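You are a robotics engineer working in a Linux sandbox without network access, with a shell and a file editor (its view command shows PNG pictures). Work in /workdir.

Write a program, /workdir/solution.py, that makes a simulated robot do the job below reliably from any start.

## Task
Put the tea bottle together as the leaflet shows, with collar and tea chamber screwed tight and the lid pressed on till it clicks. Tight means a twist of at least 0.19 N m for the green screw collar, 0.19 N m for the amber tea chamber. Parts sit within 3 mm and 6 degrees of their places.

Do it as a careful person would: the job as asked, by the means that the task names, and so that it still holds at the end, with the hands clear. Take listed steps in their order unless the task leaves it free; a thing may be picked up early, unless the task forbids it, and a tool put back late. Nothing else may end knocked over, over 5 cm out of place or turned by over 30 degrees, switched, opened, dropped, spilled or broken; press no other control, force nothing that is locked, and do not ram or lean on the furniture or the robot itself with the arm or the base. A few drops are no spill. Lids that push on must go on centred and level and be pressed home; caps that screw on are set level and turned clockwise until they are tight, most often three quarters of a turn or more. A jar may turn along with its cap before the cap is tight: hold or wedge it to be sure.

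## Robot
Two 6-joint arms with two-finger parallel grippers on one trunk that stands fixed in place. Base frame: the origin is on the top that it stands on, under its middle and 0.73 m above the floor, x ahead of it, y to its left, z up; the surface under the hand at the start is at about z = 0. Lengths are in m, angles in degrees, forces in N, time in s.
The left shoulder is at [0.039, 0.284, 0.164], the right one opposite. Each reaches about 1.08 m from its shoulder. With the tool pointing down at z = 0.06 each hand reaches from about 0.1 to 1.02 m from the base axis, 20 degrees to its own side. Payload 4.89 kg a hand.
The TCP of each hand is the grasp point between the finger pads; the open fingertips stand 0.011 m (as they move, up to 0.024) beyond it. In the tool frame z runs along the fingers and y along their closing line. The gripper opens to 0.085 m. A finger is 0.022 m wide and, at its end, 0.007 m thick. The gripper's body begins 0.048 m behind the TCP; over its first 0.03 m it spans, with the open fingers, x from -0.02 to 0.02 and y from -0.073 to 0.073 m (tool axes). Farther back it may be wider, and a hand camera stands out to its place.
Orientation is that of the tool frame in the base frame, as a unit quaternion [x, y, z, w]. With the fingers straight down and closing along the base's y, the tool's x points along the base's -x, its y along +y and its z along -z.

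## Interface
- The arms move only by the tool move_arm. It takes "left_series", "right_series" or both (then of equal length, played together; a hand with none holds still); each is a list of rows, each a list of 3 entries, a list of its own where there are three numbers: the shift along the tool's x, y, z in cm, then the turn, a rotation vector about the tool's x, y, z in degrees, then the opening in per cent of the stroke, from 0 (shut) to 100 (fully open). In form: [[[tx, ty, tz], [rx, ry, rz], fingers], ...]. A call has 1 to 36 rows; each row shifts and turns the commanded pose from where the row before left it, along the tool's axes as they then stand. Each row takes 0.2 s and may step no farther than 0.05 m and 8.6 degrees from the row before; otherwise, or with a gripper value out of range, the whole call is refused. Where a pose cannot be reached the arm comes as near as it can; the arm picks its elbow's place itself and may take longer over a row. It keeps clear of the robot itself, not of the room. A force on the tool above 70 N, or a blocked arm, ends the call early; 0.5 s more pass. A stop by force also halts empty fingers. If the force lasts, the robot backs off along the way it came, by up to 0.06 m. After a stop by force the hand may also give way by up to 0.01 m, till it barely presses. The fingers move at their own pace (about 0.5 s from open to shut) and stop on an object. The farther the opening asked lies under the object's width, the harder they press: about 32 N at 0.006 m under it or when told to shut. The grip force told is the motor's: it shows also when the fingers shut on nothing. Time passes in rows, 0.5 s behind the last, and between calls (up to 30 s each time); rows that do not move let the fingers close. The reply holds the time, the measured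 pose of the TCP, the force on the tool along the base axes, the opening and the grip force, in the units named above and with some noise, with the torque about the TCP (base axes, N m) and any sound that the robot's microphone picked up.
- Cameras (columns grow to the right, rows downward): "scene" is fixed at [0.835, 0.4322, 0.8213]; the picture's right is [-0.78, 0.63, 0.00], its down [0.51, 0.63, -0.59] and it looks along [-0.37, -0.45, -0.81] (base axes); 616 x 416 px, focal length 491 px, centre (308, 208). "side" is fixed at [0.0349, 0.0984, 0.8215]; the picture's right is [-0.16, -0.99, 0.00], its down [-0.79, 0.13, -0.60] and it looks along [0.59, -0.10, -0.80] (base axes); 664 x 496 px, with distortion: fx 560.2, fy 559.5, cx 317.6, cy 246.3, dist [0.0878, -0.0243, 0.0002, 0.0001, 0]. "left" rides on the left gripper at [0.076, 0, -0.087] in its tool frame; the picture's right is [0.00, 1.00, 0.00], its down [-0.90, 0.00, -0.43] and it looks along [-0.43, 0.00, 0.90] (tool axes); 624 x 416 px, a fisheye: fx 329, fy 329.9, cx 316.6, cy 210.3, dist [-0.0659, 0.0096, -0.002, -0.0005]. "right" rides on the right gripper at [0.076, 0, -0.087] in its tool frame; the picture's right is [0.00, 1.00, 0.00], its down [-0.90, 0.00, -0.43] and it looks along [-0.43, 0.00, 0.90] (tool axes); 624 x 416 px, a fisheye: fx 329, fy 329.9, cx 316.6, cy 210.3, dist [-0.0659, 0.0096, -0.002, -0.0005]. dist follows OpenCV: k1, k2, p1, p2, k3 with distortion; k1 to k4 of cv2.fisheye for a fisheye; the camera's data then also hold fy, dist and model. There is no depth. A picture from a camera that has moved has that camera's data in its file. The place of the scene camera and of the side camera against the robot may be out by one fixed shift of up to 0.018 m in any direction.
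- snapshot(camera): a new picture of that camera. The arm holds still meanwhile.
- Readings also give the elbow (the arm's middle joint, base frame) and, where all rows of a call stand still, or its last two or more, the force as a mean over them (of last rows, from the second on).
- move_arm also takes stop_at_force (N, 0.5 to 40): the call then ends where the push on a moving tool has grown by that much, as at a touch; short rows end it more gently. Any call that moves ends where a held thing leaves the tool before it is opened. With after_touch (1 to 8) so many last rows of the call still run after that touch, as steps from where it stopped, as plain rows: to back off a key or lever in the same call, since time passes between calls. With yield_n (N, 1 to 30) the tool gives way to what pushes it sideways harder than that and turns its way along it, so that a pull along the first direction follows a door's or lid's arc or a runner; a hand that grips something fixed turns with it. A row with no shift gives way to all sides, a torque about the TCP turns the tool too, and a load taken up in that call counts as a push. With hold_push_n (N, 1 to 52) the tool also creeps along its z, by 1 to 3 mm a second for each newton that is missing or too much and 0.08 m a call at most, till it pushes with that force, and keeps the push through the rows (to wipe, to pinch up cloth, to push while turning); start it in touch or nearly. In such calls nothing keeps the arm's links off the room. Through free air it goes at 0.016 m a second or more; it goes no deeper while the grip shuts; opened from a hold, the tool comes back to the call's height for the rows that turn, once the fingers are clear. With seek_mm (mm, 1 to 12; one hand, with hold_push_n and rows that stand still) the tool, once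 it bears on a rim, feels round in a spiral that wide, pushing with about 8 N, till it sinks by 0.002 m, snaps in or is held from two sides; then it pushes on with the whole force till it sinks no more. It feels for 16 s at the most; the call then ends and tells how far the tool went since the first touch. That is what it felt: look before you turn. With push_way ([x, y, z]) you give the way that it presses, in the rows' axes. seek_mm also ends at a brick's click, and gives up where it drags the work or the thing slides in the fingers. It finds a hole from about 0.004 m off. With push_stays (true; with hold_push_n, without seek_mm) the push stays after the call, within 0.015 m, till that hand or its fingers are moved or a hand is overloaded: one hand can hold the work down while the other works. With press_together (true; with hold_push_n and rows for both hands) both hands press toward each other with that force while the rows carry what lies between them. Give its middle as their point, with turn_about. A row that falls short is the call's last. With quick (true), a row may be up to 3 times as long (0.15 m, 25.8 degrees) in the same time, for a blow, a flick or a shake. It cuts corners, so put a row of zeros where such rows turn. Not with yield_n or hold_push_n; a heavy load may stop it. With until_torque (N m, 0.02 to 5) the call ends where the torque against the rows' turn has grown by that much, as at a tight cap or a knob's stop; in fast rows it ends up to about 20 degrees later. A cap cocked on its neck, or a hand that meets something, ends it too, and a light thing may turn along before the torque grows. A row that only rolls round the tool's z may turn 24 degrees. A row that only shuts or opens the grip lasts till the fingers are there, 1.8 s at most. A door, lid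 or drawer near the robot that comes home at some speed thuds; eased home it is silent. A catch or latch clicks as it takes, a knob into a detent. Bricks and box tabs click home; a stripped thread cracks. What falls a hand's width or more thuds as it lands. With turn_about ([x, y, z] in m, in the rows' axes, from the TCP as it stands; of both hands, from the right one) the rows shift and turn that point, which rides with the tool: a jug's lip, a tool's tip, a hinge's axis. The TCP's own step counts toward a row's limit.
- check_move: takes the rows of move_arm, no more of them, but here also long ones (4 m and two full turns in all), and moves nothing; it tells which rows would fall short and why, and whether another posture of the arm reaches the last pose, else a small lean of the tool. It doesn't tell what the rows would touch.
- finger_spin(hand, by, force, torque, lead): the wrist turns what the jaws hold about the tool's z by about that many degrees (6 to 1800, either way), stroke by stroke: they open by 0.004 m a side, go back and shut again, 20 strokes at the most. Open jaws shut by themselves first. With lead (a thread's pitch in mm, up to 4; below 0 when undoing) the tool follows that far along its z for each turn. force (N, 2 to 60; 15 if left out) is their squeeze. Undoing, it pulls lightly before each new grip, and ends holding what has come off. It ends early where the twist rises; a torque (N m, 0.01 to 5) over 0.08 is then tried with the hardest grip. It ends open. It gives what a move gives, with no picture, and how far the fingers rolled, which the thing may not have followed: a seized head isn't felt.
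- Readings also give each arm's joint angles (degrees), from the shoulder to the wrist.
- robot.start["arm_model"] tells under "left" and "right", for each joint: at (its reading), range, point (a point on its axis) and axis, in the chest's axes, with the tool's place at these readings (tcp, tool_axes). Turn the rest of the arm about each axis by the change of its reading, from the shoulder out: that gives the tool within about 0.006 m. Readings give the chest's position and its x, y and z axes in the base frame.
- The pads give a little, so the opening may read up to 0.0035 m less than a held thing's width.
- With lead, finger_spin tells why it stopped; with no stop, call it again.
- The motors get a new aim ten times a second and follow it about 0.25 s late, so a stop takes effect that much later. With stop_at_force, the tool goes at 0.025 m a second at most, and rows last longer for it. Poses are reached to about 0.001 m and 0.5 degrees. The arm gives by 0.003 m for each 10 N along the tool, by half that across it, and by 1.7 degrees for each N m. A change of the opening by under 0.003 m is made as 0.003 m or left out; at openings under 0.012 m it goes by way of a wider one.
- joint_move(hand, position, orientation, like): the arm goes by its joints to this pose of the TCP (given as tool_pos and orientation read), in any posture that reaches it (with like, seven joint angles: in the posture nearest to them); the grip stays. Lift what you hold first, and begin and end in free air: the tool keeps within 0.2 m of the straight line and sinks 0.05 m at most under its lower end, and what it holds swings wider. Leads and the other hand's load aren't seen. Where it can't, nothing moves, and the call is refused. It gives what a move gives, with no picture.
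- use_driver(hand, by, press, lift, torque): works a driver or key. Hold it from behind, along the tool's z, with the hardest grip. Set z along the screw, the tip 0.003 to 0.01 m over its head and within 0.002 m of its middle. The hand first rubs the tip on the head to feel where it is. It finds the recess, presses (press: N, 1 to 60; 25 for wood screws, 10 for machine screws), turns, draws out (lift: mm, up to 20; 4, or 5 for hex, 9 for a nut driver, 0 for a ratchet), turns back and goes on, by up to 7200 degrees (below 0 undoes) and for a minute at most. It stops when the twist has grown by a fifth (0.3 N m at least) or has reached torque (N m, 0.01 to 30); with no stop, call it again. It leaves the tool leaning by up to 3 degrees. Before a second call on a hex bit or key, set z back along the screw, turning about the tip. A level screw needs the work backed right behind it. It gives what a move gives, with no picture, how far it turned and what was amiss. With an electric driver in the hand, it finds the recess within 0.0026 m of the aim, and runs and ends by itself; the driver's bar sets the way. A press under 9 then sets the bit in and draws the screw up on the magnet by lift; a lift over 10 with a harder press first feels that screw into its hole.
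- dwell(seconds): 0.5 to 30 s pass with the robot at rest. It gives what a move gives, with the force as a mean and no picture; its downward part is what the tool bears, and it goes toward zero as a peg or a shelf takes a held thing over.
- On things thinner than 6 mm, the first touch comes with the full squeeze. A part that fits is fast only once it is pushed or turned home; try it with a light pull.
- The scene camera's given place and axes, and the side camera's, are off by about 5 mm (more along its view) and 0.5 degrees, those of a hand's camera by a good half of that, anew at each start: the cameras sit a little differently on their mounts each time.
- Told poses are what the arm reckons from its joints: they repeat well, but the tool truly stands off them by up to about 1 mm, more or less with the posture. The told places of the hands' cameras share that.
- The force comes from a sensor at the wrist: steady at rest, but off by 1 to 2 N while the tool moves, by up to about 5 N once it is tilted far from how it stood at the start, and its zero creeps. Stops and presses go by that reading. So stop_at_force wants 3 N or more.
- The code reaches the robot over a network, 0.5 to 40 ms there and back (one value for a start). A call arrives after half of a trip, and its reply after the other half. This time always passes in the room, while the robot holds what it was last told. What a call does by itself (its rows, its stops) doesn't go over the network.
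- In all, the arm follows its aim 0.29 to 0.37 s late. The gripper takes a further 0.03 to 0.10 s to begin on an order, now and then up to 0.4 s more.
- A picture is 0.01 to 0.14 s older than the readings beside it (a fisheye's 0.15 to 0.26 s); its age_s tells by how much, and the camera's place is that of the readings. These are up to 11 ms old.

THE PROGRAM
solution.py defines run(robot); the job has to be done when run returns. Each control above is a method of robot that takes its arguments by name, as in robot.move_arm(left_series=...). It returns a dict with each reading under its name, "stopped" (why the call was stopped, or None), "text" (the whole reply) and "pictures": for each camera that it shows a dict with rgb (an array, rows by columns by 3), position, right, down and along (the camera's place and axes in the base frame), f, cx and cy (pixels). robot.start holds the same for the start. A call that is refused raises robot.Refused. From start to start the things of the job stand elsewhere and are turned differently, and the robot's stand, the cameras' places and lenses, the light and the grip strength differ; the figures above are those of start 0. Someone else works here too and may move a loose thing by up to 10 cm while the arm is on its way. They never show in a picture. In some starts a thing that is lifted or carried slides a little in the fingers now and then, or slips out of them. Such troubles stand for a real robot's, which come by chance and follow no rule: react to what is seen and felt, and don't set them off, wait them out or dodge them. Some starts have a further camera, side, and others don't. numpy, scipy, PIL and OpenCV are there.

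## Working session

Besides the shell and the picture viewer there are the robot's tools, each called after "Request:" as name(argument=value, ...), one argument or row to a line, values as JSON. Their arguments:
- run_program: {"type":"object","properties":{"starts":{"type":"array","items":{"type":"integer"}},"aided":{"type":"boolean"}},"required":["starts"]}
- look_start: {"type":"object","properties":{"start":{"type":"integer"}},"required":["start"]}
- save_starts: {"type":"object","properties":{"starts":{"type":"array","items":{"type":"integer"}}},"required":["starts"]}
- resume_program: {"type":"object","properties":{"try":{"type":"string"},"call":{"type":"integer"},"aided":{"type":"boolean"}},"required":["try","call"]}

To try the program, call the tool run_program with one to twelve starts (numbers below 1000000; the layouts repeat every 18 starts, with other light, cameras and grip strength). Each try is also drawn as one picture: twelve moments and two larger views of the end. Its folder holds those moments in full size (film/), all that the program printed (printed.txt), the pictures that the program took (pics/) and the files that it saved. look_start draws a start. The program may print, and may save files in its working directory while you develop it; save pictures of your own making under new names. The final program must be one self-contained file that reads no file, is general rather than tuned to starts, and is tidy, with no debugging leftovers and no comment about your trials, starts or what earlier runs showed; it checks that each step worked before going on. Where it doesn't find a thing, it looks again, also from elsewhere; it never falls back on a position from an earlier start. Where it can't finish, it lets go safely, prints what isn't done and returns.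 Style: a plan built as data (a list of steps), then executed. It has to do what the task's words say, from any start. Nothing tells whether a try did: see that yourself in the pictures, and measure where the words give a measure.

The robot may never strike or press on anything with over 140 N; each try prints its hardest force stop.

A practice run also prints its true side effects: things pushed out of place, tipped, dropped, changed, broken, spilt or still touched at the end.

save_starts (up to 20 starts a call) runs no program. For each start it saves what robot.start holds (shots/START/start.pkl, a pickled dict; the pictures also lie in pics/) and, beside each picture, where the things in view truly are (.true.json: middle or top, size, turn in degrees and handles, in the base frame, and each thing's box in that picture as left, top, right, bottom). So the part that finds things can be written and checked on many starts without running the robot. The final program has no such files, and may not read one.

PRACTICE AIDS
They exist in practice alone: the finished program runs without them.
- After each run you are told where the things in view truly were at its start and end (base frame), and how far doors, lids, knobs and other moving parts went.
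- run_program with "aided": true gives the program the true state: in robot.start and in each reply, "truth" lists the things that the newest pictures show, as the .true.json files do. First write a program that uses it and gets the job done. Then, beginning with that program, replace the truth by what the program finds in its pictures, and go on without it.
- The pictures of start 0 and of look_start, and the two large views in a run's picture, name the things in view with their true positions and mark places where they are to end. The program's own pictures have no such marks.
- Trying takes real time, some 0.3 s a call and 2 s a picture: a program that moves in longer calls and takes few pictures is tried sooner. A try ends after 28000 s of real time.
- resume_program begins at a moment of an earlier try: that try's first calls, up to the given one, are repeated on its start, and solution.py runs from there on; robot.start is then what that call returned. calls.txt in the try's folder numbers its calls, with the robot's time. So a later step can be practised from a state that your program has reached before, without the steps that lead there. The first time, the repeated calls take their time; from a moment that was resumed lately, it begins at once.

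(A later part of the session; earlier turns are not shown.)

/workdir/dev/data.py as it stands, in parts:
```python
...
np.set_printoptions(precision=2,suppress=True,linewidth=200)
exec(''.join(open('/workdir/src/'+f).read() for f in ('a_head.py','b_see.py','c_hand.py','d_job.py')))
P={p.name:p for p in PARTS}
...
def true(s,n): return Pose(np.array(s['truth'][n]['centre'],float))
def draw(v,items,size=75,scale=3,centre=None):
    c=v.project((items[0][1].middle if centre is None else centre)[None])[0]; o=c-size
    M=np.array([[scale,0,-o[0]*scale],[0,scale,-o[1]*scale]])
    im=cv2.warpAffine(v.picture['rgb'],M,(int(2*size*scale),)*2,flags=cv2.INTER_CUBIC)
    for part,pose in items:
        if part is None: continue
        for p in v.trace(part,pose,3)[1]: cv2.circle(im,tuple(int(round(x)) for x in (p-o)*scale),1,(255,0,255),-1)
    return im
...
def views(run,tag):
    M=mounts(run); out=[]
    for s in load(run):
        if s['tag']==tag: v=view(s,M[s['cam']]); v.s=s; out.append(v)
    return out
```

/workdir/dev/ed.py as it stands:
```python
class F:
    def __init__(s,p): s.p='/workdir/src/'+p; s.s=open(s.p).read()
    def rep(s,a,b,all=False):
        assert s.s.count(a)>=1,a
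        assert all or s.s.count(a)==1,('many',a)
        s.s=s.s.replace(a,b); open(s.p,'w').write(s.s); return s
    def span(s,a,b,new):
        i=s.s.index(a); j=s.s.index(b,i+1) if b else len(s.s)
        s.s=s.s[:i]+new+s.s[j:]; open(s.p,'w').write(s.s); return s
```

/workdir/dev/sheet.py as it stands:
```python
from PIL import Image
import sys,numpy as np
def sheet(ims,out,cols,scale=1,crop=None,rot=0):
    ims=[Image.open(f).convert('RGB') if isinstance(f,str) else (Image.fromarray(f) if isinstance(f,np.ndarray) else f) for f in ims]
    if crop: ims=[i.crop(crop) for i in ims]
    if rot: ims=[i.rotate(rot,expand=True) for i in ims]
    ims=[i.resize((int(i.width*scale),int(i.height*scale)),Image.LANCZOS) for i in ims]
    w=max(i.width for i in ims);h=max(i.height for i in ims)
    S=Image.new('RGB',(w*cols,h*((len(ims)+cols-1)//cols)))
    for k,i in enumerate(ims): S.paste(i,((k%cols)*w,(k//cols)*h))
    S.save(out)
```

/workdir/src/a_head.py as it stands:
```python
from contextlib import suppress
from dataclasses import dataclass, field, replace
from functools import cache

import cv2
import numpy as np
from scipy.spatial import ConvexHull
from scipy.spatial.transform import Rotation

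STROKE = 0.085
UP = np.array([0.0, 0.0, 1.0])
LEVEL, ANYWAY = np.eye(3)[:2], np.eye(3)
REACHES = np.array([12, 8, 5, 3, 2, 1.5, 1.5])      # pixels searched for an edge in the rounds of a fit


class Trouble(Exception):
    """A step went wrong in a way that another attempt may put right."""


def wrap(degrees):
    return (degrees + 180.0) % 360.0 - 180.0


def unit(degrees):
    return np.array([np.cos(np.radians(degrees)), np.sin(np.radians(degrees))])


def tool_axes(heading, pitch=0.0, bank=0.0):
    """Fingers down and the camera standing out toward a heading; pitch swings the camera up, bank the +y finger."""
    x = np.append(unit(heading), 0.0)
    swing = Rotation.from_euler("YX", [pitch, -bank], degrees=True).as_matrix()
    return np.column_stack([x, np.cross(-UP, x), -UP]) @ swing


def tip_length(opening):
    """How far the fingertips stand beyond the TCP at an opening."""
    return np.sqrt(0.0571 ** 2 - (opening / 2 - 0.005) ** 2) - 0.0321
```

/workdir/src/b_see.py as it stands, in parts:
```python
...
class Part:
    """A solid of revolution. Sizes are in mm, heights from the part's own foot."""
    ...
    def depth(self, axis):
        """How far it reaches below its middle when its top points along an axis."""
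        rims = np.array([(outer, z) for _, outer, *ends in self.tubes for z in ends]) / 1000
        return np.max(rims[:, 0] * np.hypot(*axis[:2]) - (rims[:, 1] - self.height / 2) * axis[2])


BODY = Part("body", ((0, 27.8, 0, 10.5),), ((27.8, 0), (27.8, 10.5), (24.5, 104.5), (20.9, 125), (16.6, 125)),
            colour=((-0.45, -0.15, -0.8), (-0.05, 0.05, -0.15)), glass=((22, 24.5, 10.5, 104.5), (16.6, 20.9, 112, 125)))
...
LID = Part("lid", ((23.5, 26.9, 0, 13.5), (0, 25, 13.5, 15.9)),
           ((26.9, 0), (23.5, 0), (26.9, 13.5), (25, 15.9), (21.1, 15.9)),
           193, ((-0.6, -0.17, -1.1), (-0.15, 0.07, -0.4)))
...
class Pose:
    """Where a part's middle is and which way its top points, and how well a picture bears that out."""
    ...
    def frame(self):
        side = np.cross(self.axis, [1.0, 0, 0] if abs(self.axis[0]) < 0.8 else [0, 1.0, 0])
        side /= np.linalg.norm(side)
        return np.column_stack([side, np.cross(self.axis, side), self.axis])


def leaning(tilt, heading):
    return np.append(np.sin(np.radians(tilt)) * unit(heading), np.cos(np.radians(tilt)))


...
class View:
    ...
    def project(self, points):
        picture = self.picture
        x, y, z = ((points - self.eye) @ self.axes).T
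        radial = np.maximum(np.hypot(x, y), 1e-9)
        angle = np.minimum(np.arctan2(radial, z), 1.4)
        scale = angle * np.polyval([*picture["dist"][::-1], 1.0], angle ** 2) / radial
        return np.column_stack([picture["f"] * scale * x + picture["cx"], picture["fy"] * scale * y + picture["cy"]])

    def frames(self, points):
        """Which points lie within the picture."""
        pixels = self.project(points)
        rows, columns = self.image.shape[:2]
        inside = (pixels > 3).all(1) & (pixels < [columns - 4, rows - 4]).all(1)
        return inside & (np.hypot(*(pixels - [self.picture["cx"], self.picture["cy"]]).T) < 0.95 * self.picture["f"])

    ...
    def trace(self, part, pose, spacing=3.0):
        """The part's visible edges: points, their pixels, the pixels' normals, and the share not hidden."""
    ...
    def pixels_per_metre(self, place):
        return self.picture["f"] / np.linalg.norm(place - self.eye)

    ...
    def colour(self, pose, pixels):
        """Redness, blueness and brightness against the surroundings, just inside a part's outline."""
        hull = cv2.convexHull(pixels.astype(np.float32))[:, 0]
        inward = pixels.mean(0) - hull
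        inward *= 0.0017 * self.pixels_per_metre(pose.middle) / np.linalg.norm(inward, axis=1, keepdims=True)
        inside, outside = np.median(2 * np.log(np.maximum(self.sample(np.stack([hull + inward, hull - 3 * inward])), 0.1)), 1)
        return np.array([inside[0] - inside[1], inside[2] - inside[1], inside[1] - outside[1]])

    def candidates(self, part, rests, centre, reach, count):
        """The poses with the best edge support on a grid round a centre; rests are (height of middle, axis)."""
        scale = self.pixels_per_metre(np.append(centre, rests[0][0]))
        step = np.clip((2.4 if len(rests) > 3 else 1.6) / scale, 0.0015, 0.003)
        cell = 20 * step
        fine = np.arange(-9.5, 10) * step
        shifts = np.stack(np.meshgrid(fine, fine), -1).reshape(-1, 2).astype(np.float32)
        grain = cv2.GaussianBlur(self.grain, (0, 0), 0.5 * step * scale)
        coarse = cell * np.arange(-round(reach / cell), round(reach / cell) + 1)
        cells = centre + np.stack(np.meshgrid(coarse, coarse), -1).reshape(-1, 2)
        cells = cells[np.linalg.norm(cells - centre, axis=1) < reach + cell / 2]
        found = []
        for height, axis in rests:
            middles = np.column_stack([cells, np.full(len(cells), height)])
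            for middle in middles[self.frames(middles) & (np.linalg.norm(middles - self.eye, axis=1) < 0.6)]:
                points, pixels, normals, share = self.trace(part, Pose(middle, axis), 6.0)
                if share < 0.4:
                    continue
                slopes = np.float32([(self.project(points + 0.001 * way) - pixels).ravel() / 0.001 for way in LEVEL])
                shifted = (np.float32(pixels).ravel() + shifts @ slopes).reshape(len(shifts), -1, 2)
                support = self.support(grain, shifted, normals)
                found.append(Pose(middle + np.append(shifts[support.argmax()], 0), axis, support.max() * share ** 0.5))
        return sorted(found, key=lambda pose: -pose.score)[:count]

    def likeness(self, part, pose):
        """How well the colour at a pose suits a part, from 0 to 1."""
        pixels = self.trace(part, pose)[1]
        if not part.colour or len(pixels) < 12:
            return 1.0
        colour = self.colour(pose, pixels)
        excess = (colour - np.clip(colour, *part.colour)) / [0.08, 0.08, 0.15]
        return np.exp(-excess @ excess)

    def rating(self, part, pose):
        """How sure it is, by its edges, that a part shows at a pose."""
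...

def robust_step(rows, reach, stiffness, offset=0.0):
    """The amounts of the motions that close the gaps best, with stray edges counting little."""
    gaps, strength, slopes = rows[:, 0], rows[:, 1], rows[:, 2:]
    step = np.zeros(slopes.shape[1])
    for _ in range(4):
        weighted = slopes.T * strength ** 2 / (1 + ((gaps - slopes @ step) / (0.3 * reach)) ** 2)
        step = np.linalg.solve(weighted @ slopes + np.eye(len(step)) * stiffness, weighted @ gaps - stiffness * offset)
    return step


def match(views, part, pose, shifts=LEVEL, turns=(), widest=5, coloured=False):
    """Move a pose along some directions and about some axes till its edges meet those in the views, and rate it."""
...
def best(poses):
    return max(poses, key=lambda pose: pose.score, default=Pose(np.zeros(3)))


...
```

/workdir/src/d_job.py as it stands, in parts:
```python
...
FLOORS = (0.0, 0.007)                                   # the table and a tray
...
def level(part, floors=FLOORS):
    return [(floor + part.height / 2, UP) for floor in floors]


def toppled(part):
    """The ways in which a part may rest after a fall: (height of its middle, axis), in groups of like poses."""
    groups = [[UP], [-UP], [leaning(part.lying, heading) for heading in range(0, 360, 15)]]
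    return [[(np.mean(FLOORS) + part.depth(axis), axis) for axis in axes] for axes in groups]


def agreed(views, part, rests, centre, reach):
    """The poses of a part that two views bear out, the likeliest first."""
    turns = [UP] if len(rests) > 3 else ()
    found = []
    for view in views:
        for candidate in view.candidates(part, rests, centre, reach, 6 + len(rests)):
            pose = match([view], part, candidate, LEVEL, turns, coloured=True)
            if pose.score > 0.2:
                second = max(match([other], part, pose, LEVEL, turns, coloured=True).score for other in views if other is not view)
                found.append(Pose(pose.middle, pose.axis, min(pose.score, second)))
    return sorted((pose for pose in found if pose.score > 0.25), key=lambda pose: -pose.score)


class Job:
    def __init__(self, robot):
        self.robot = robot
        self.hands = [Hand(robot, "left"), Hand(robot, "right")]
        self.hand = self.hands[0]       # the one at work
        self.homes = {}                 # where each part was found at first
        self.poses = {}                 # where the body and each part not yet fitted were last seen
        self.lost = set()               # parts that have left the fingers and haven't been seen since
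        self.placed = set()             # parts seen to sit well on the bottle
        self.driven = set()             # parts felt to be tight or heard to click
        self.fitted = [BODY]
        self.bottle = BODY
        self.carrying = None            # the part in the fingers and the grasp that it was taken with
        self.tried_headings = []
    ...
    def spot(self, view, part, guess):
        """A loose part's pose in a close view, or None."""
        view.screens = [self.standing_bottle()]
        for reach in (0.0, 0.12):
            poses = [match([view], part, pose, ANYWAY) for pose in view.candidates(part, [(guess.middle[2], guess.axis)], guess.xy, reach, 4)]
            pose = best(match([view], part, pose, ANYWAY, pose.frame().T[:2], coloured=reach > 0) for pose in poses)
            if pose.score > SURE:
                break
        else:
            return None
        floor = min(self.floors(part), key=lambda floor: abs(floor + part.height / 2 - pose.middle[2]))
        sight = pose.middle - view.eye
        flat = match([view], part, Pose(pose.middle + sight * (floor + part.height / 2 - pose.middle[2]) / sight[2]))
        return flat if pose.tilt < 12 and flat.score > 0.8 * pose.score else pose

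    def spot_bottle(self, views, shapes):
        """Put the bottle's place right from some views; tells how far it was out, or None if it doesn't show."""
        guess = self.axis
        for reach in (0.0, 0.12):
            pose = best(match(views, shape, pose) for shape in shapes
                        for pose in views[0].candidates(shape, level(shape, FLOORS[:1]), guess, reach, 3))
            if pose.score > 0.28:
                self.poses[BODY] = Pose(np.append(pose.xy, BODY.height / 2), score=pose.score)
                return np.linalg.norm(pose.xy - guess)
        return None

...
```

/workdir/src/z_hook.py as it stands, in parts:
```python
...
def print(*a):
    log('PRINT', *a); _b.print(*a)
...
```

```bash
cd /workdir; grep 'RESULT\|PEER\|PRINT' runs/032_start4/log.txt | sed 's/  */ /g' | cut -c1-130;  grep 'saf\|~ ' runs/032_start4/log.txt | sed -n 1,40p | cut -c1-130
```

```text
RESULT knob [0.4 0.1] 0.5 true 2
RESULT straight 2
RESULT spoilt 2
RESULT knob [ 0.5 -0.2] 0.5 true 2
RESULT straight 2
RESULT spoilt 2
RESULT knob [ 0.5 -0.1] 0.5 true 2
RESULT straight 2
RESULT spoilt 4
RESULT knob [1.4 0.1] 1.4 true 4
RESULT knob [0.3 0. ] 0.3 true 2
RESULT straight 2
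RESULT spoilt 2
RESULT knob [ 0.4 -0.3] 0.5 true 2
RESULT straight 2
RESULT spoilt 2
RESULT knob [0. 0.1] 0.1 true 2
RESULT straight 2
RESULT spoilt 8
RESULT knob [-0.1 -2.7] 2.7 true 8
RESULT knob [ 0.3 -0.7] 0.8 true 3
RESULT straight 3
RESULT spoilt 2
RESULT knob [-0. -0.3] 0.3 true 2
PRINT the bottle is put together
#529 t715 L n10 saf=3.0| 411.0 -71.7 162.1 h90 l19.8 F[-0.7,0.1,-0.3] T0.05 c85.0 w85.1 g0.1 
#530 t716 L n1 saf=3.0| 406.6 -71.6 162.9 h90 l19.9 F[-0.1,0.3,-0.3] T0.04 c85.0 w85.1 g0.2 
     ~ disc [0.444,-0.071,0.157] tilt 4 yaw 68.0
#531 t717 L n1 saf=3.0| 410.1 -72.5 162.1 h90 l19.8 F[-0.9,0.5,-0.1] T0.01 c85.0 w85.1 g0.1 
     ~ disc [0.446,-0.071,0.156] tilt 2 yaw 68.0
#544 t731 L n17 saf=3.0| 462.8 -121.0 244.4 h181 l16.4 F[0.4,-0.4,-1.1] T0.03 c85.0 w85.1 g0.1 left hand out of reach,approached a
#545 t732 L n17 saf=3.0| 462.8 -121.0 244.5 h181 l16.4 F[0.1,-0.4,-1.2] T0.01 c85.0 w85.1 g0.1 left hand out of reach,approached a
#546 t733 L n17 saf=3.0| 462.2 -120.3 243.2 h181 l16.4 F[0.5,-0.8,-1.2] T0.03 c85.0 w85.1 g0.0 left hand out of reach,approached a
#559 t748 L n9 saf=3.0| 479.1 -60.1 162.6 h110 l20.0 F[-0.1,-0.5,-1.3] T-0.01 c85.0 w85.1 g0.1 
#560 t749 L n1 saf=3.0| 482.9 -57.7 162.4 h110 l19.9 F[-0.2,-0.6,-1.3] T-0.02 c85.0 w85.1 g0.1 
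     ~ disc [0.447,-0.071,0.156] tilt 6 yaw 69.0
#561 t749 L n1 saf=3.0| 479.0 -60.0 163.3 h110 l20.0 F[0.1,-0.3,-1.1] T-0.01 c85.0 w85.1 g0.0 
     ~ disc [0.446,-0.071,0.156] tilt 4 yaw 70.0
#571 t764 L n10 saf=3.0| 414.1 -74.3 163.2 h95 l20.0 F[-0.4,0.1,-0.1] T0.04 c85.0 w85.1 g0.1 
#572 t765 L n1 saf=3.0| 408.9 -75.1 163.3 h95 l20.1 F[0.3,0.2,0.2] T0.03 c85.0 w85.1 g0.6 
     ~ disc [0.446,-0.071,0.156] tilt 1 yaw 69.0
#573 t766 L n2 saf=3.0| 414.1 -74.6 162.2 h95 l20.0 F[-1.0,0.4,-0.5] T0.01 c85.0 w85.1 g0.0 
#586 t784 L n10 saf=3.0| 428.6 -41.6 163.8 h210 l19.7 F[-0.4,0.2,-0.2] T0.03 c85.0 w85.1 g0.1 
#587 t785 L n1 saf=3.0| 426.2 -38.0 162.3 h210 l19.8 F[0.0,0.2,-0.2] T0.04 c85.0 w85.1 g0.2 
     ~ disc [0.445,-0.07,0.157] tilt 3 yaw 70.0
#588 t786 L n1 saf=3.0| 428.7 -40.0 162.9 h210 l19.7 F[-0.6,0.2,-0.3] T0.05 c85.0 w85.1 g0.0 
#601 t802 L n9 saf=3.0| 418.3 -94.6 163.2 h131 l19.9 F[0.3,0.2,-0.4] T0.03 c85.0 w85.1 g0.1 
#602 t803 L n1 saf=3.0| 415.8 -97.6 162.7 h130 l20.0 F[0.9,0.2,0.0] T0.05 c85.0 w85.1 g0.2 
     ~ disc [0.444,-0.073,0.158] tilt 8 yaw 71.0
#603 t804 L n1 saf=3.0| 418.3 -94.5 162.5 h131 l19.9 F[-0.3,0.0,-0.2] T0.03 c85.0 w85.1 g0.0 
     ~ disc [0.446,-0.071,0.156] tilt 2 yaw 70.0
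#616 t821 L n10 saf=3.0| 473.6 -94.4 163.2 h230 l19.8 F[0.6,-0.6,-1.0] T0.01 c85.0 w85.1 g0.0 
#617 t822 L n1 saf=3.0| 475.6 -97.9 162.6 h230 l19.8 F[0.3,-0.2,-1.3] T0.03 c85.0 w85.1 g0.1 
     ~ disc [0.446,-0.073,0.156] tilt 11 yaw 70.0
#618 t823 L n1 saf=3.0| 473.4 -94.1 162.8 h230 l19.8 F[0.3,-0.7,-1.3] T-0.01 c85.0 w85.1 g0.0 
     ~ disc [0.446,-0.072,0.156] tilt 8 yaw 71.0
#628 t839 L n10 saf=3.0| 447.1 -39.7 162.1 h179 l19.8 F[0.0,0.5,-0.6] T0.05 c85.0 w85.1 g0.1 
#629 t840 L n1 saf=3.0| 446.6 -35.4 162.8 h179 l19.9 F[-0.2,0.1,-0.5] T0.03 c85.0 w85.1 g0.0 
     ~ disc [0.446,-0.071,0.156] tilt 3 yaw 72.0
#630 t841 L n1 saf=3.0| 447.0 -39.6 163.1 h179 l19.8 F[-0.3,0.4,-0.5] T0.04 c85.0 w85.1 g0.1 
#643 t856 L n9 saf=3.0| 463.1 -41.0 162.9 h150 l20.0 F[-0.2,-0.1,-0.8] T0.02 c85.0 w85.1 g0.1 
#644 t857 L n1 saf=3.0| 466.1 -37.9 163.4 h150 l20.1 F[-0.5,-0.5,-0.2] T0.00 c85.0 w85.1 g0.4 
     ~ disc [0.447,-0.07,0.156] tilt 1 yaw 72.0
#645 t858 L n1 saf=3.0| 463.3 -40.9 162.3 h150 l20.0 F[0.2,0.0,-0.9] T-0.01 c85.0 w85.1 g0.0 
```

```bash
cd /workdir; for r in runs/01[6-9]* runs/02[0-8]*; do n=$(grep -c 'left the tool' $r/log.txt); echo -n "$(basename $r):$n "; done; echo; grep -h -A2 'left the tool' runs/018*/log.txt runs/028*/log.txt | grep -v '^--' | cut -c1-140 | head -50; grep 'TOUCH\|~ lid' runs/028_start5/log.txt | tail -12 | cut -c1-100
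```

```text
016_start3:0 017_start0:0 018_start100:0 018_start101:0 018_start102:1 018_start103:0 018_start104:1 018_start105:0 018_start106:0 018_start107:1 019_start0:2 019_start3:4 020_start3:0 021_start0:0 021_start3:0 022_start0:0 022_start3:0 023_start3:0 024_start0:0 025_start0:0 025_start3:0 026_start0:1 026_start3:0 027_start1:0 027_start3:0 027_start7:0 028_start2:1 028_start3:0 028_start4:0 028_start5:2 028_start7:0 028_start8:1 
#67 t84 R n12 saf=4| 469.2 -65.9 165.0 h207 l0.3 F[-0.2,-0.3,0.2] T0.02 c28.0 w26.5 g0.1 r9: the held thing left the tool
     ~ basket [0.468,-0.067,0.107] tilt 0 yaw 95.0
     err [0.2 0.1]
#199 t272 L n7 | 561.6 189.9 223.6 h170 l0.3 F[-0.4,-0.8,0.1] T-0.02 c40.0 w40.3 g0.2 r6: the held thing left the tool
     ~ chamber [0.555,0.14,0.038] tilt 79 yaw 175.0
#200 t275 L n8 | 532.7 -15.4 248.5 h150 l0.3 F[-0.4,-0.2,-0.3] T-0.01 c40.0 w40.3 g0.1 
#251 t341 R n7 | 247.3 -223.3 213.3 h197 l0.4 F[0.4,-0.5,0.4] T0.00 c44.0 w44.0 g0.1 r6: the held thing left the tool
     ~ lid [0.235,-0.178,0.015] tilt 180 yaw 116.0
#252 t343 R n10 | 213.7 80.5 251.7 h238 l0.3 F[0.6,-0.3,0.5] T-0.02 c44.0 w44.0 g0.0 
#201 t268 R n1 | 502.3 -12.5 170.6 h165 l0.4 F[0.1,-0.2,-0.4] T0.00 c36.2 w36.5 g0.1 r1: the held thing left the tool
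PRINT push the ring down: a part slipped out of the fingers
#342 t472 L n7 | 476.1 89.8 188.5 h150 l0.5 F[-0.9,-1.0,-1.0] T-0.01 c44.0 w44.3 g0.0 r5: the held thing left the tool
     ~ chamber [0.477,0.096,0.037] tilt 0 yaw 107.0
PRINT set the chamber on the collar: a part slipped out of the fingers
#474 t673 L n4 | 494.2 -39.5 249.8 h146 l0.5 F[-1.5,-1.1,-1.4] T0.02 c46.0 w46.4 g0.0 r4: the held thing left the tool
     ~ lid [0.533,-0.116,0.015] tilt 163 yaw -56.0
PRINT set the lid on the chamber: a part slipped out of the fingers
#320 t436 L n1 | 205.3 -13.7 172.6 h81 l0.3 F[-1.0,0.8,0.2] T-0.02 c36.2 w34.6 g0.0 r1: the held thing left the tool
PRINT push the ring down: a part slipped out of the fingers
     ~ lid [0.454,-0.269,0.053] tilt 97 yaw 26.0
#560 t860 R n6 saf=3.0| 451.7 -258.3 44.4 h285 l57.9 F[2.2,-1.5,1.3] T-0.05 c46.0 w53.6 g23.3 r6: TO
     ~ lid [0.455,-0.269,0.034] tilt 97 yaw 26.0
     ~ lid [0.466,-0.292,0.019] tilt 170 yaw 59.0
     ~ lid [0.465,-0.293,0.047] tilt 170 yaw 59.0
     ~ lid [0.466,-0.292,0.277] tilt 170 yaw 59.0
     ~ lid [0.455,-0.269,0.273] tilt 91 yaw 4.0
     ~ lid [0.454,-0.27,0.056] tilt 91 yaw 4.0
#586 t920 R n6 saf=3.0| 451.6 -259.2 45.8 h105 l47.1 F[1.0,-0.7,0.9] T0.00 c46.0 w54.0 g23.4 r6: TOU
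     ~ lid [0.454,-0.27,0.034] tilt 91 yaw 6.0
     ~ lid [0.447,-0.271,0.034] tilt 90 yaw -168.0
     ~ lid [0.444,-0.271,0.034] tilt 90 yaw -169.0
```

```bash
cd /workdir/dev && cat > t1.py <<'E'
from data import *
vs=views('028_start5','search lid')
vs=[v for v in vs if v.s['truth']['lid']['tilt']==90][:3]
T=true(vs[0].s,'lid'); ims=[]
p=best(match(vs,LID,Pose(T.middle,leaning(90,h)),ANYWAY,[UP],8) for h in range(0,360,15))
print(p,T)
for v in vs:
    print(v.rating(LID,p),v.likeness(LID,p),v.colour(p,v.trace(LID,p)[1]),v.trace(LID,p)[3])
    c=v.candidates(LID,toppled(LID)[2],T.xy+0.02,0.16,30); print([ (int(1000*np.linalg.norm(q.xy-T.xy)),round(float(q.score),2)) for q in c[:12]])
    ims.append(draw(v,[(LID,p)],size=50,scale=4))
sheet(ims,'../v/a.png',3)
E
python3 t1.py
```

```text
Pose(middle=array([ 0.44, -0.27,  0.03]), axis=array([ 0.19, -0.98,  0.  ]), score=np.float64(0.4714463110271854)) Pose(middle=array([ 0.44, -0.27,  0.03]), axis=array([0., 0., 1.]), score=0.0)
0.5404420973583444 0.8431572680373507 [-0.37  0.03 -0.34] 1.0
[(166, 0.37), (1, 0.32), (0, 0.32), (139, 0.3), (166, 0.3), (4, 0.29), (140, 0.28), (165, 0.28), (4, 0.27), (166, 0.26), (133, 0.26), (119, 0.26)]
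0.4535523181974085 0.5253747689359977 [-0.39  0.03 -0.28] 1.0
[(46, 0.37), (72, 0.36), (152, 0.34), (51, 0.34), (51, 0.33), (168, 0.33), (46, 0.33), (114, 0.32), (72, 0.31), (114, 0.31), (78, 0.31), (154, 0.31)]
0.4203445175258035 0.17857921265040277 [-0.36  0.06 -0.2 ] 1.0
[(53, 0.44), (58, 0.39), (111, 0.37), (93, 0.36), (66, 0.36), (78, 0.36), (40, 0.35), (117, 0.35), (35, 0.34), (114, 0.33), (100, 0.32), (85, 0.32)]
```

View /workdir/v/a.png

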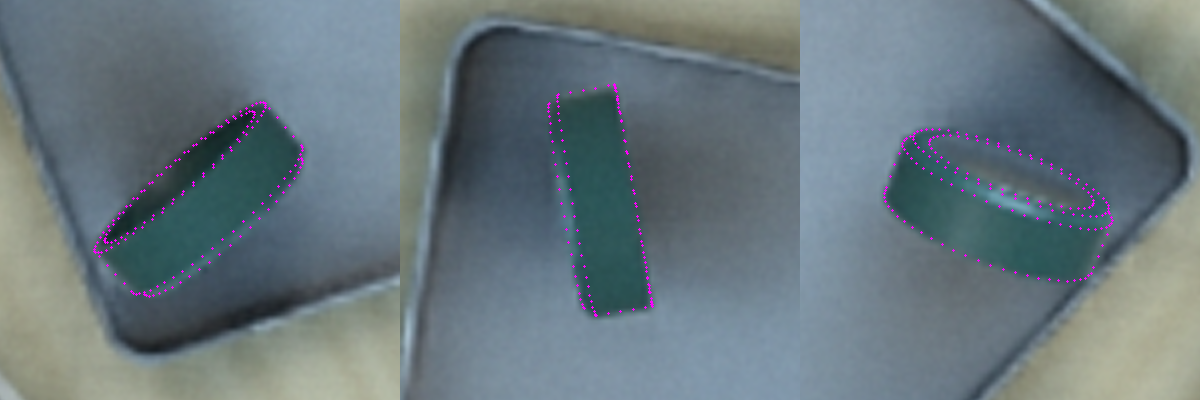

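```bash
cd /workdir/dev && cat > e1.py <<'E'
from ed import F
f=F('b_see.py')
f.span("    def candidates(self, part","    def likeness",'')
f.rep('''def robust_step(''','''def candidates(views, part, rests, centre, reach, count):
    """The poses with the best edge support in all views on a grid round a centre; rests are (height of middle, axis)."""
    scale = max(view.pixels_per_metre(np.append(centre, rests[0][0])) for view in views)
    step = np.clip((2.4 if len(views) > 1 else 1.6) / scale, 0.0015, 0.003)
    cell = 20 * step
    fine = np.arange(-9.5, 10) * step
    shifts = np.stack(np.meshgrid(fine, fine), -1).reshape(-1, 2).astype(np.float32)
    grains = [cv2.GaussianBlur(view.grain, (0, 0), 0.5 * step * scale) for view in views]
    coarse = cell * np.arange(-round(reach / cell), round(reach / cell) + 1)
    cells = centre + np.stack(np.meshgrid(coarse, coarse), -1).reshape(-1, 2)
    found = []
    for xy, (height, axis) in product(cells[np.linalg.norm(cells - centre, axis=1) < reach + cell / 2], rests):
        middle, supports = np.append(xy, height), []
        for view, grain in zip(views, grains):
            if not view.frames(middle[None])[0] or np.linalg.norm(middle - view.eye) > 0.6:
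                continue
            points, pixels, normals, share = view.trace(part, Pose(middle, axis), 6.0)
            if share >= 0.4:
                slopes = np.float32([(view.project(points + 0.001 * way) - pixels).ravel() / 0.001 for way in LEVEL])
                shifted = (np.float32(pixels).ravel() + shifts @ slopes).reshape(len(shifts), -1, 2)
                supports.append(view.support(grain, shifted, normals) * share ** 0.5)
        if len(supports) >= min(2, len(views)):
            support = np.sum(supports, 0) / (len(supports) + 0.5)
            found.append(Pose(middle + np.append(shifts[support.argmax()], 0), axis, support.max()))
    return sorted(found, key=lambda pose: -pose.score)[:count]


def robust_step(''')
F('a_head.py').rep("from functools import cache\n","from functools import cache\nfrom itertools import product\n")
f=F('d_job.py')
f.rep("view.candidates(part, rests, centre, reach, 6 + len(rests))","candidates([view], part, rests, centre, reach, 6 + len(rests))")
f.rep("view.candidates(part, [(guess.middle[2], guess.axis)], guess.xy, reach, 4)]","candidates([view], part, [(guess.middle[2], guess.axis)], guess.xy, reach, 4)]")
f.rep("views[0].candidates(shape, level(shape, FLOORS[:1]), guess, reach, 3))","candidates(views[:1], shape, level(shape, FLOORS[:1]), guess, reach, 3))")
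f.rep("""view.candidates(
                BODY, level""","""candidates(
                [view], BODY, level""")
f.span("def toppled(part):","class Job:",'''def toppled(part):
    """The ways in which a part may rest after a fall: (height of its middle, axis)."""
    axes = [UP, -UP] + [leaning(part.lying, heading) for heading in range(0, 360, 15)]
    return [(np.mean(FLOORS) + part.depth(axis), axis) for axis in axes]


def agreed(views, part, rests, centre, reach):
    """The poses of a standing part that show in one view and are borne out by another, each on its own."""
    found = []
    for view in views:
        for candidate in candidates([view], part, rests, centre, reach, 7):
            pose = match([view], part, candidate, coloured=True)
            if pose.score > 0.2:
                second = max(match([other], part, pose, coloured=True).score for other in views if other is not view)
                found.append(Pose(pose.middle, pose.axis, min(pose.score, second)))
    return [pose for pose in found if pose.score > 0.25]


def sightings(views, part, rests, centre, reach):
    """The poses, lying in any way, at which a part shows in several views at once."""
    found = []
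    for rough in candidates(views, part, rests, centre, reach, 300):
        if len(found) == 30 or sum(np.linalg.norm(rough.xy - pose.xy) < 0.015 for pose in found) >= 4:
            continue
        shares = np.array([view.trace(part, rough)[3] for view in views])
        witnesses = [view for view, share in zip(views, shares) if share >= min(0.7, np.sort(shares)[-2])]
        found.append(best(match(witnesses, part, Pose(rough.middle, axis), ANYWAY, rough.frame().T[:2], 8, coloured=True)
                          for axis in (rough.axis, rough.axis * [-1, -1, 1] if rough.tilt % 180 else -rough.axis)))
    return found


''')
E
python3 e1.py; cat > t1.py <<'E'
from data import *
import time
for run,name in (('028_start5','lid'),('028_start5','chamber'),('028_start8','chamber')):
    A=views(run,'search '+name); part=P[name]
    for i in range(0,len(A)-2,3):
        vs=A[i:i+3]
        if abs(vs[0].tool_pos[2]-0.25)>0.01 or abs(vs[2].tool_pos[2]-0.25)>0.01: continue
        T=true(vs[2].s,name); t=time.time()
        c=candidates(vs,part,toppled(part),vs[0].tool_pos[:2],0.16,300)
        e=[np.linalg.norm(q.xy-T.xy) for q in c]; k=next((k for k,x in enumerate(e) if x<0.008),None); j=next(k for k,x in enumerate(e) if x>0.02)
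        r=sorted(sightings(vs,part,toppled(part),vs[0].tool_pos[:2],0.16),key=lambda p:-p.score)
        print(name,vs[2].s['truth'][name]['tilt'],'rank',k,'%.2f vs %.2f'%(c[k or 0].score,c[j].score),[(int(1000*np.linalg.norm(q.middle-T.middle)),int(q.tilt),round(float(q.score),2)) for q in r[:6]],'%.0fs'%(time.time()-t))
E
python3 t1.py
```

```text
lid 180 rank 0 0.42 vs 0.22 [(1, 178, 0.58), (1, 178, 0.58), (4, 73, 0.41), (9, 3, 0.17), (9, 3, 0.17), (160, 91, 0.05)] 8s
lid 169 rank 0 0.39 vs 0.20 [(7, 170, 0.46), (7, 170, 0.43), (155, 21, 0.0), (140, 16, 0.0), (140, 16, 0.0), (88, 84, 0.0)] 8s
lid 170 rank 0 0.41 vs 0.21 [(7, 168, 0.5), (7, 168, 0.5), (129, 22, 0.0), (131, 171, 0.0), (81, 89, 0.0), (75, 90, 0.0)] 7s
lid 170 rank 0 0.40 vs 0.20 [(6, 170, 0.44), (6, 171, 0.43), (5, 173, 0.38), (1, 3, 0.37), (142, 23, 0.0), (125, 22, 0.0)] 7s
lid 90 rank 0 0.23 vs 0.21 [(1, 90, 0.27), (1, 90, 0.26), (32, 87, 0.12), (32, 87, 0.12), (32, 93, 0.1), (32, 93, 0.1)] 8s
lid 90 rank 0 0.24 vs 0.21 [(0, 89, 0.31), (0, 89, 0.3), (46, 94, 0.0), (48, 84, 0.0), (134, 11, 0.0), (134, 11, 0.0)] 8s
lid 90 rank 0 0.23 vs 0.22 [(0, 90, 0.22), (0, 90, 0.22), (34, 93, 0.12), (32, 88, 0.12), (32, 88, 0.11), (33, 94, 0.1)] 7s
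lid 90 rank 0 0.23 vs 0.23 [(0, 89, 0.28), (0, 89, 0.28), (58, 92, 0.03), (88, 87, 0.01), (46, 85, 0.0), (46, 94, 0.0)] 8s
lid 90 rank 1 0.22 vs 0.23 [(1, 90, 0.29), (1, 90, 0.29), (34, 86, 0.14), (34, 86, 0.14), (34, 86, 0.14), (34, 86, 0.14)] 8s
lid 90 rank 0 0.23 vs 0.21 [(0, 89, 0.28), (0, 89, 0.28), (124, 87, 0.0), (125, 88, 0.0), (134, 19, 0.0), (93, 90, 0.0)] 7s
lid 90 rank 0 0.23 vs 0.21 [(0, 89, 0.25), (0, 89, 0.25), (33, 89, 0.11), (33, 89, 0.11), (33, 89, 0.1), (34, 92, 0.09)] 7s
lid 90 rank 0 0.23 vs 0.22 [(0, 89, 0.27), (0, 89, 0.27), (34, 86, 0.12), (34, 86, 0.12), (34, 86, 0.11), (34, 86, 0.11)] 7s
chamber 0 rank 0 0.37 vs 0.28 [(1, 0, 0.52), (1, 0, 0.52), (94, 83, 0.22), (13, 87, 0.21), (8, 98, 0.19), (111, 82, 0.19)] 8s
chamber 90 rank None 0.20 vs 0.20 [(327, 101, 0.2), (327, 101, 0.2), (317, 85, 0.18), (294, 85, 0.17), (135, 89, 0.13), (296, 79, 0.13)] 9s
```

```bash
cd /workdir/dev && python3 -c "
from ed import F
F('b_see.py').rep('/ [0.08, 0.08, 0.15]','/ [0.08, 0.08, 0.15 if pose.tilt < 25 else 0.5]')"; cat > t1.py <<'E'
from data import *
A=views('028_start5','search lid'); ims=[]
for i in (3,6):
    vs=A[i:i+3]; T=true(vs[2].s,'lid'); print(vs[2].s['truth']['lid'])
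    p=best(sightings(vs,LID,toppled(LID),T.xy,0.03)); print(p.middle*1000,p.tilt,p.score)
    q=best(match(vs,LID,Pose(T.middle,leaning(170,h)),ANYWAY,LEVEL,5,coloured=True) for h in range(0,360,45)); print(q.middle*1000,q.tilt,q.score)
    ims+=[draw(v,[(LID,p)],size=45,scale=4) for v in vs]
sheet(ims,'../v/a.png',3)
E
python3 t1.py
```

```text
{'name': 'tea bottle lid', 'centre': [0.464, -0.315, 0.023], 'size': [0.054, 0.054, 0.016], 'yaw': 24.0, 'tilt': 169, 'foot_top_z': [0.007, 0.038]}
[ 463.37 -315.68   15.47] 169.88189104274943 0.4945571322927558
[ 463.29 -315.85   16.82] 166.86332880357114 0.49210227166024084
{'name': 'tea bottle lid', 'centre': [0.459, -0.292, 0.019], 'size': [0.054, 0.054, 0.016], 'yaw': -122.0, 'tilt': 170, 'foot_top_z': [0.005, 0.033]}
[ 457.82 -292.94   12.2 ] 176.0157701732071 0.499403793622813
[ 457.85 -292.72   12.1 ] 175.13558185051812 0.5007828769324342
```

View /workdir/v/a.png

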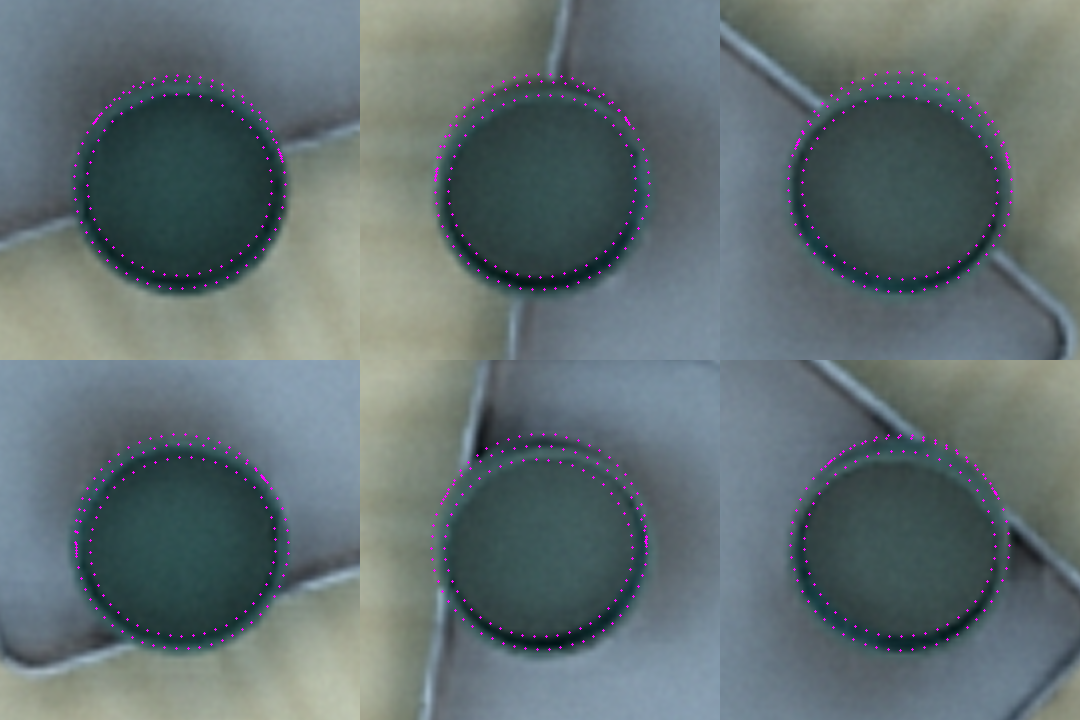

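```bash
cd /workdir/dev && cat > t1.py <<'E'
from data import *
A=views('028_start5','search lid')
base=LID
for edges in (LID.edges, LID.edges+((23.5,13.3),), LID.edges+((24.5,13.3),),((26.9, 0), (24.5, 0), (26.9, 13.5), (25, 15.9), (21.1, 15.9),(24.5,13.3)),((26.9, 0), (23.5, 0), (26.9, 13.5), (25, 15.9), (21.1, 15.9),(23.5,11.5))):
  L=replace(LID,edges=edges,tubes=((edges[-1][0] if len(edges)>5 else 23.5,26.9,0,13.5),(0,25,13.5,15.9))); out=[]
  for i in (0,3,6,9):
    vs=A[i:i+3]; T=true(vs[2].s,'lid')
    q=best(match(vs,L,Pose(T.middle-dz*UP,leaning(175,h)),ANYWAY,LEVEL,5) for h in range(0,360,90) for dz in (0,0.007))
    u=best(match(vs,L,Pose(T.middle-dz*UP,leaning(5,h)),ANYWAY,LEVEL,5) for h in range(0,360,90) for dz in (0,0.007))
    out.append('%.1f %.0f %.2f/%.2f'%(1000*(q.middle-T.middle)[2],q.tilt-vs[2].s['truth']['lid']['tilt'],q.score,u.score))
  print(edges[1],edges[-1],out)
vs=A[0:3]; T=true(vs[2].s,'lid'); T.axis=-UP
T=match(vs,LID,T,LEVEL)
for z in (0,3,6,9,11,12,13,14,15):
    print(z,' '.join('%.2f'%np.mean([v.rating(Part('x',((0,0.1,0,15.9),),((r,z),)),T) for v in vs]) for r in np.arange(21,28,0.5)))
print(np.arange(21,28,0.5))
E
python3 t1.py
```

```text
(23.5, 0) (21.1, 15.9) ['2.6 -3 0.56/0.50', '-7.5 2 0.50/0.47', '-7.2 6 0.50/0.47', '-7.5 0 0.51/0.47']
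(23.5, 0) (23.5, 13.3) ['3.9 -6 0.53/0.50', '-5.6 4 0.45/0.47', '-7.1 6 0.45/0.47', '-6.6 -0 0.45/0.47']
(23.5, 0) (24.5, 13.3) ['3.2 -5 0.55/0.50', '-5.8 6 0.46/0.47', '-6.1 4 0.46/0.47', '-6.1 -1 0.46/0.47']
(24.5, 0) (24.5, 13.3) ['2.0 -2 0.55/0.50', '-0.3 3 0.51/0.47', '0.2 2 0.51/0.47', '0.4 2 0.50/0.47']
(23.5, 0) (23.5, 11.5) ['3.4 -5 0.54/0.50', '-5.8 5 0.45/0.47', '3.7 7 0.45/0.47', '4.4 9 0.45/0.47']
0 0.19 0.18 0.17 0.19 0.27 0.38 0.45 0.46 0.43 0.41 0.44 0.48 0.49 0.46
3 0.24 0.29 0.30 0.30 0.32 0.34 0.37 0.38 0.38 0.39 0.39 0.42 0.44 0.46
6 0.20 0.22 0.26 0.32 0.40 0.44 0.44 0.40 0.34 0.30 0.29 0.32 0.38 0.43
9 0.20 0.21 0.26 0.30 0.34 0.37 0.37 0.37 0.35 0.33 0.34 0.37 0.42 0.44
11 0.22 0.24 0.26 0.28 0.29 0.30 0.30 0.30 0.31 0.34 0.39 0.45 0.49 0.47
12 0.23 0.24 0.26 0.27 0.27 0.27 0.27 0.28 0.30 0.35 0.41 0.48 0.51 0.47
13 0.23 0.24 0.25 0.26 0.26 0.26 0.26 0.28 0.30 0.35 0.42 0.48 0.48 0.44
14 0.22 0.23 0.25 0.26 0.26 0.25 0.26 0.29 0.32 0.36 0.42 0.46 0.45 0.40
15 0.22 0.23 0.25 0.26 0.26 0.25 0.27 0.29 0.32 0.36 0.41 0.43 0.41 0.37
[21.  21.5 22.  22.5 23.  23.5 24.  24.5 25.  25.5 26.  26.5 27.  27.5]
```

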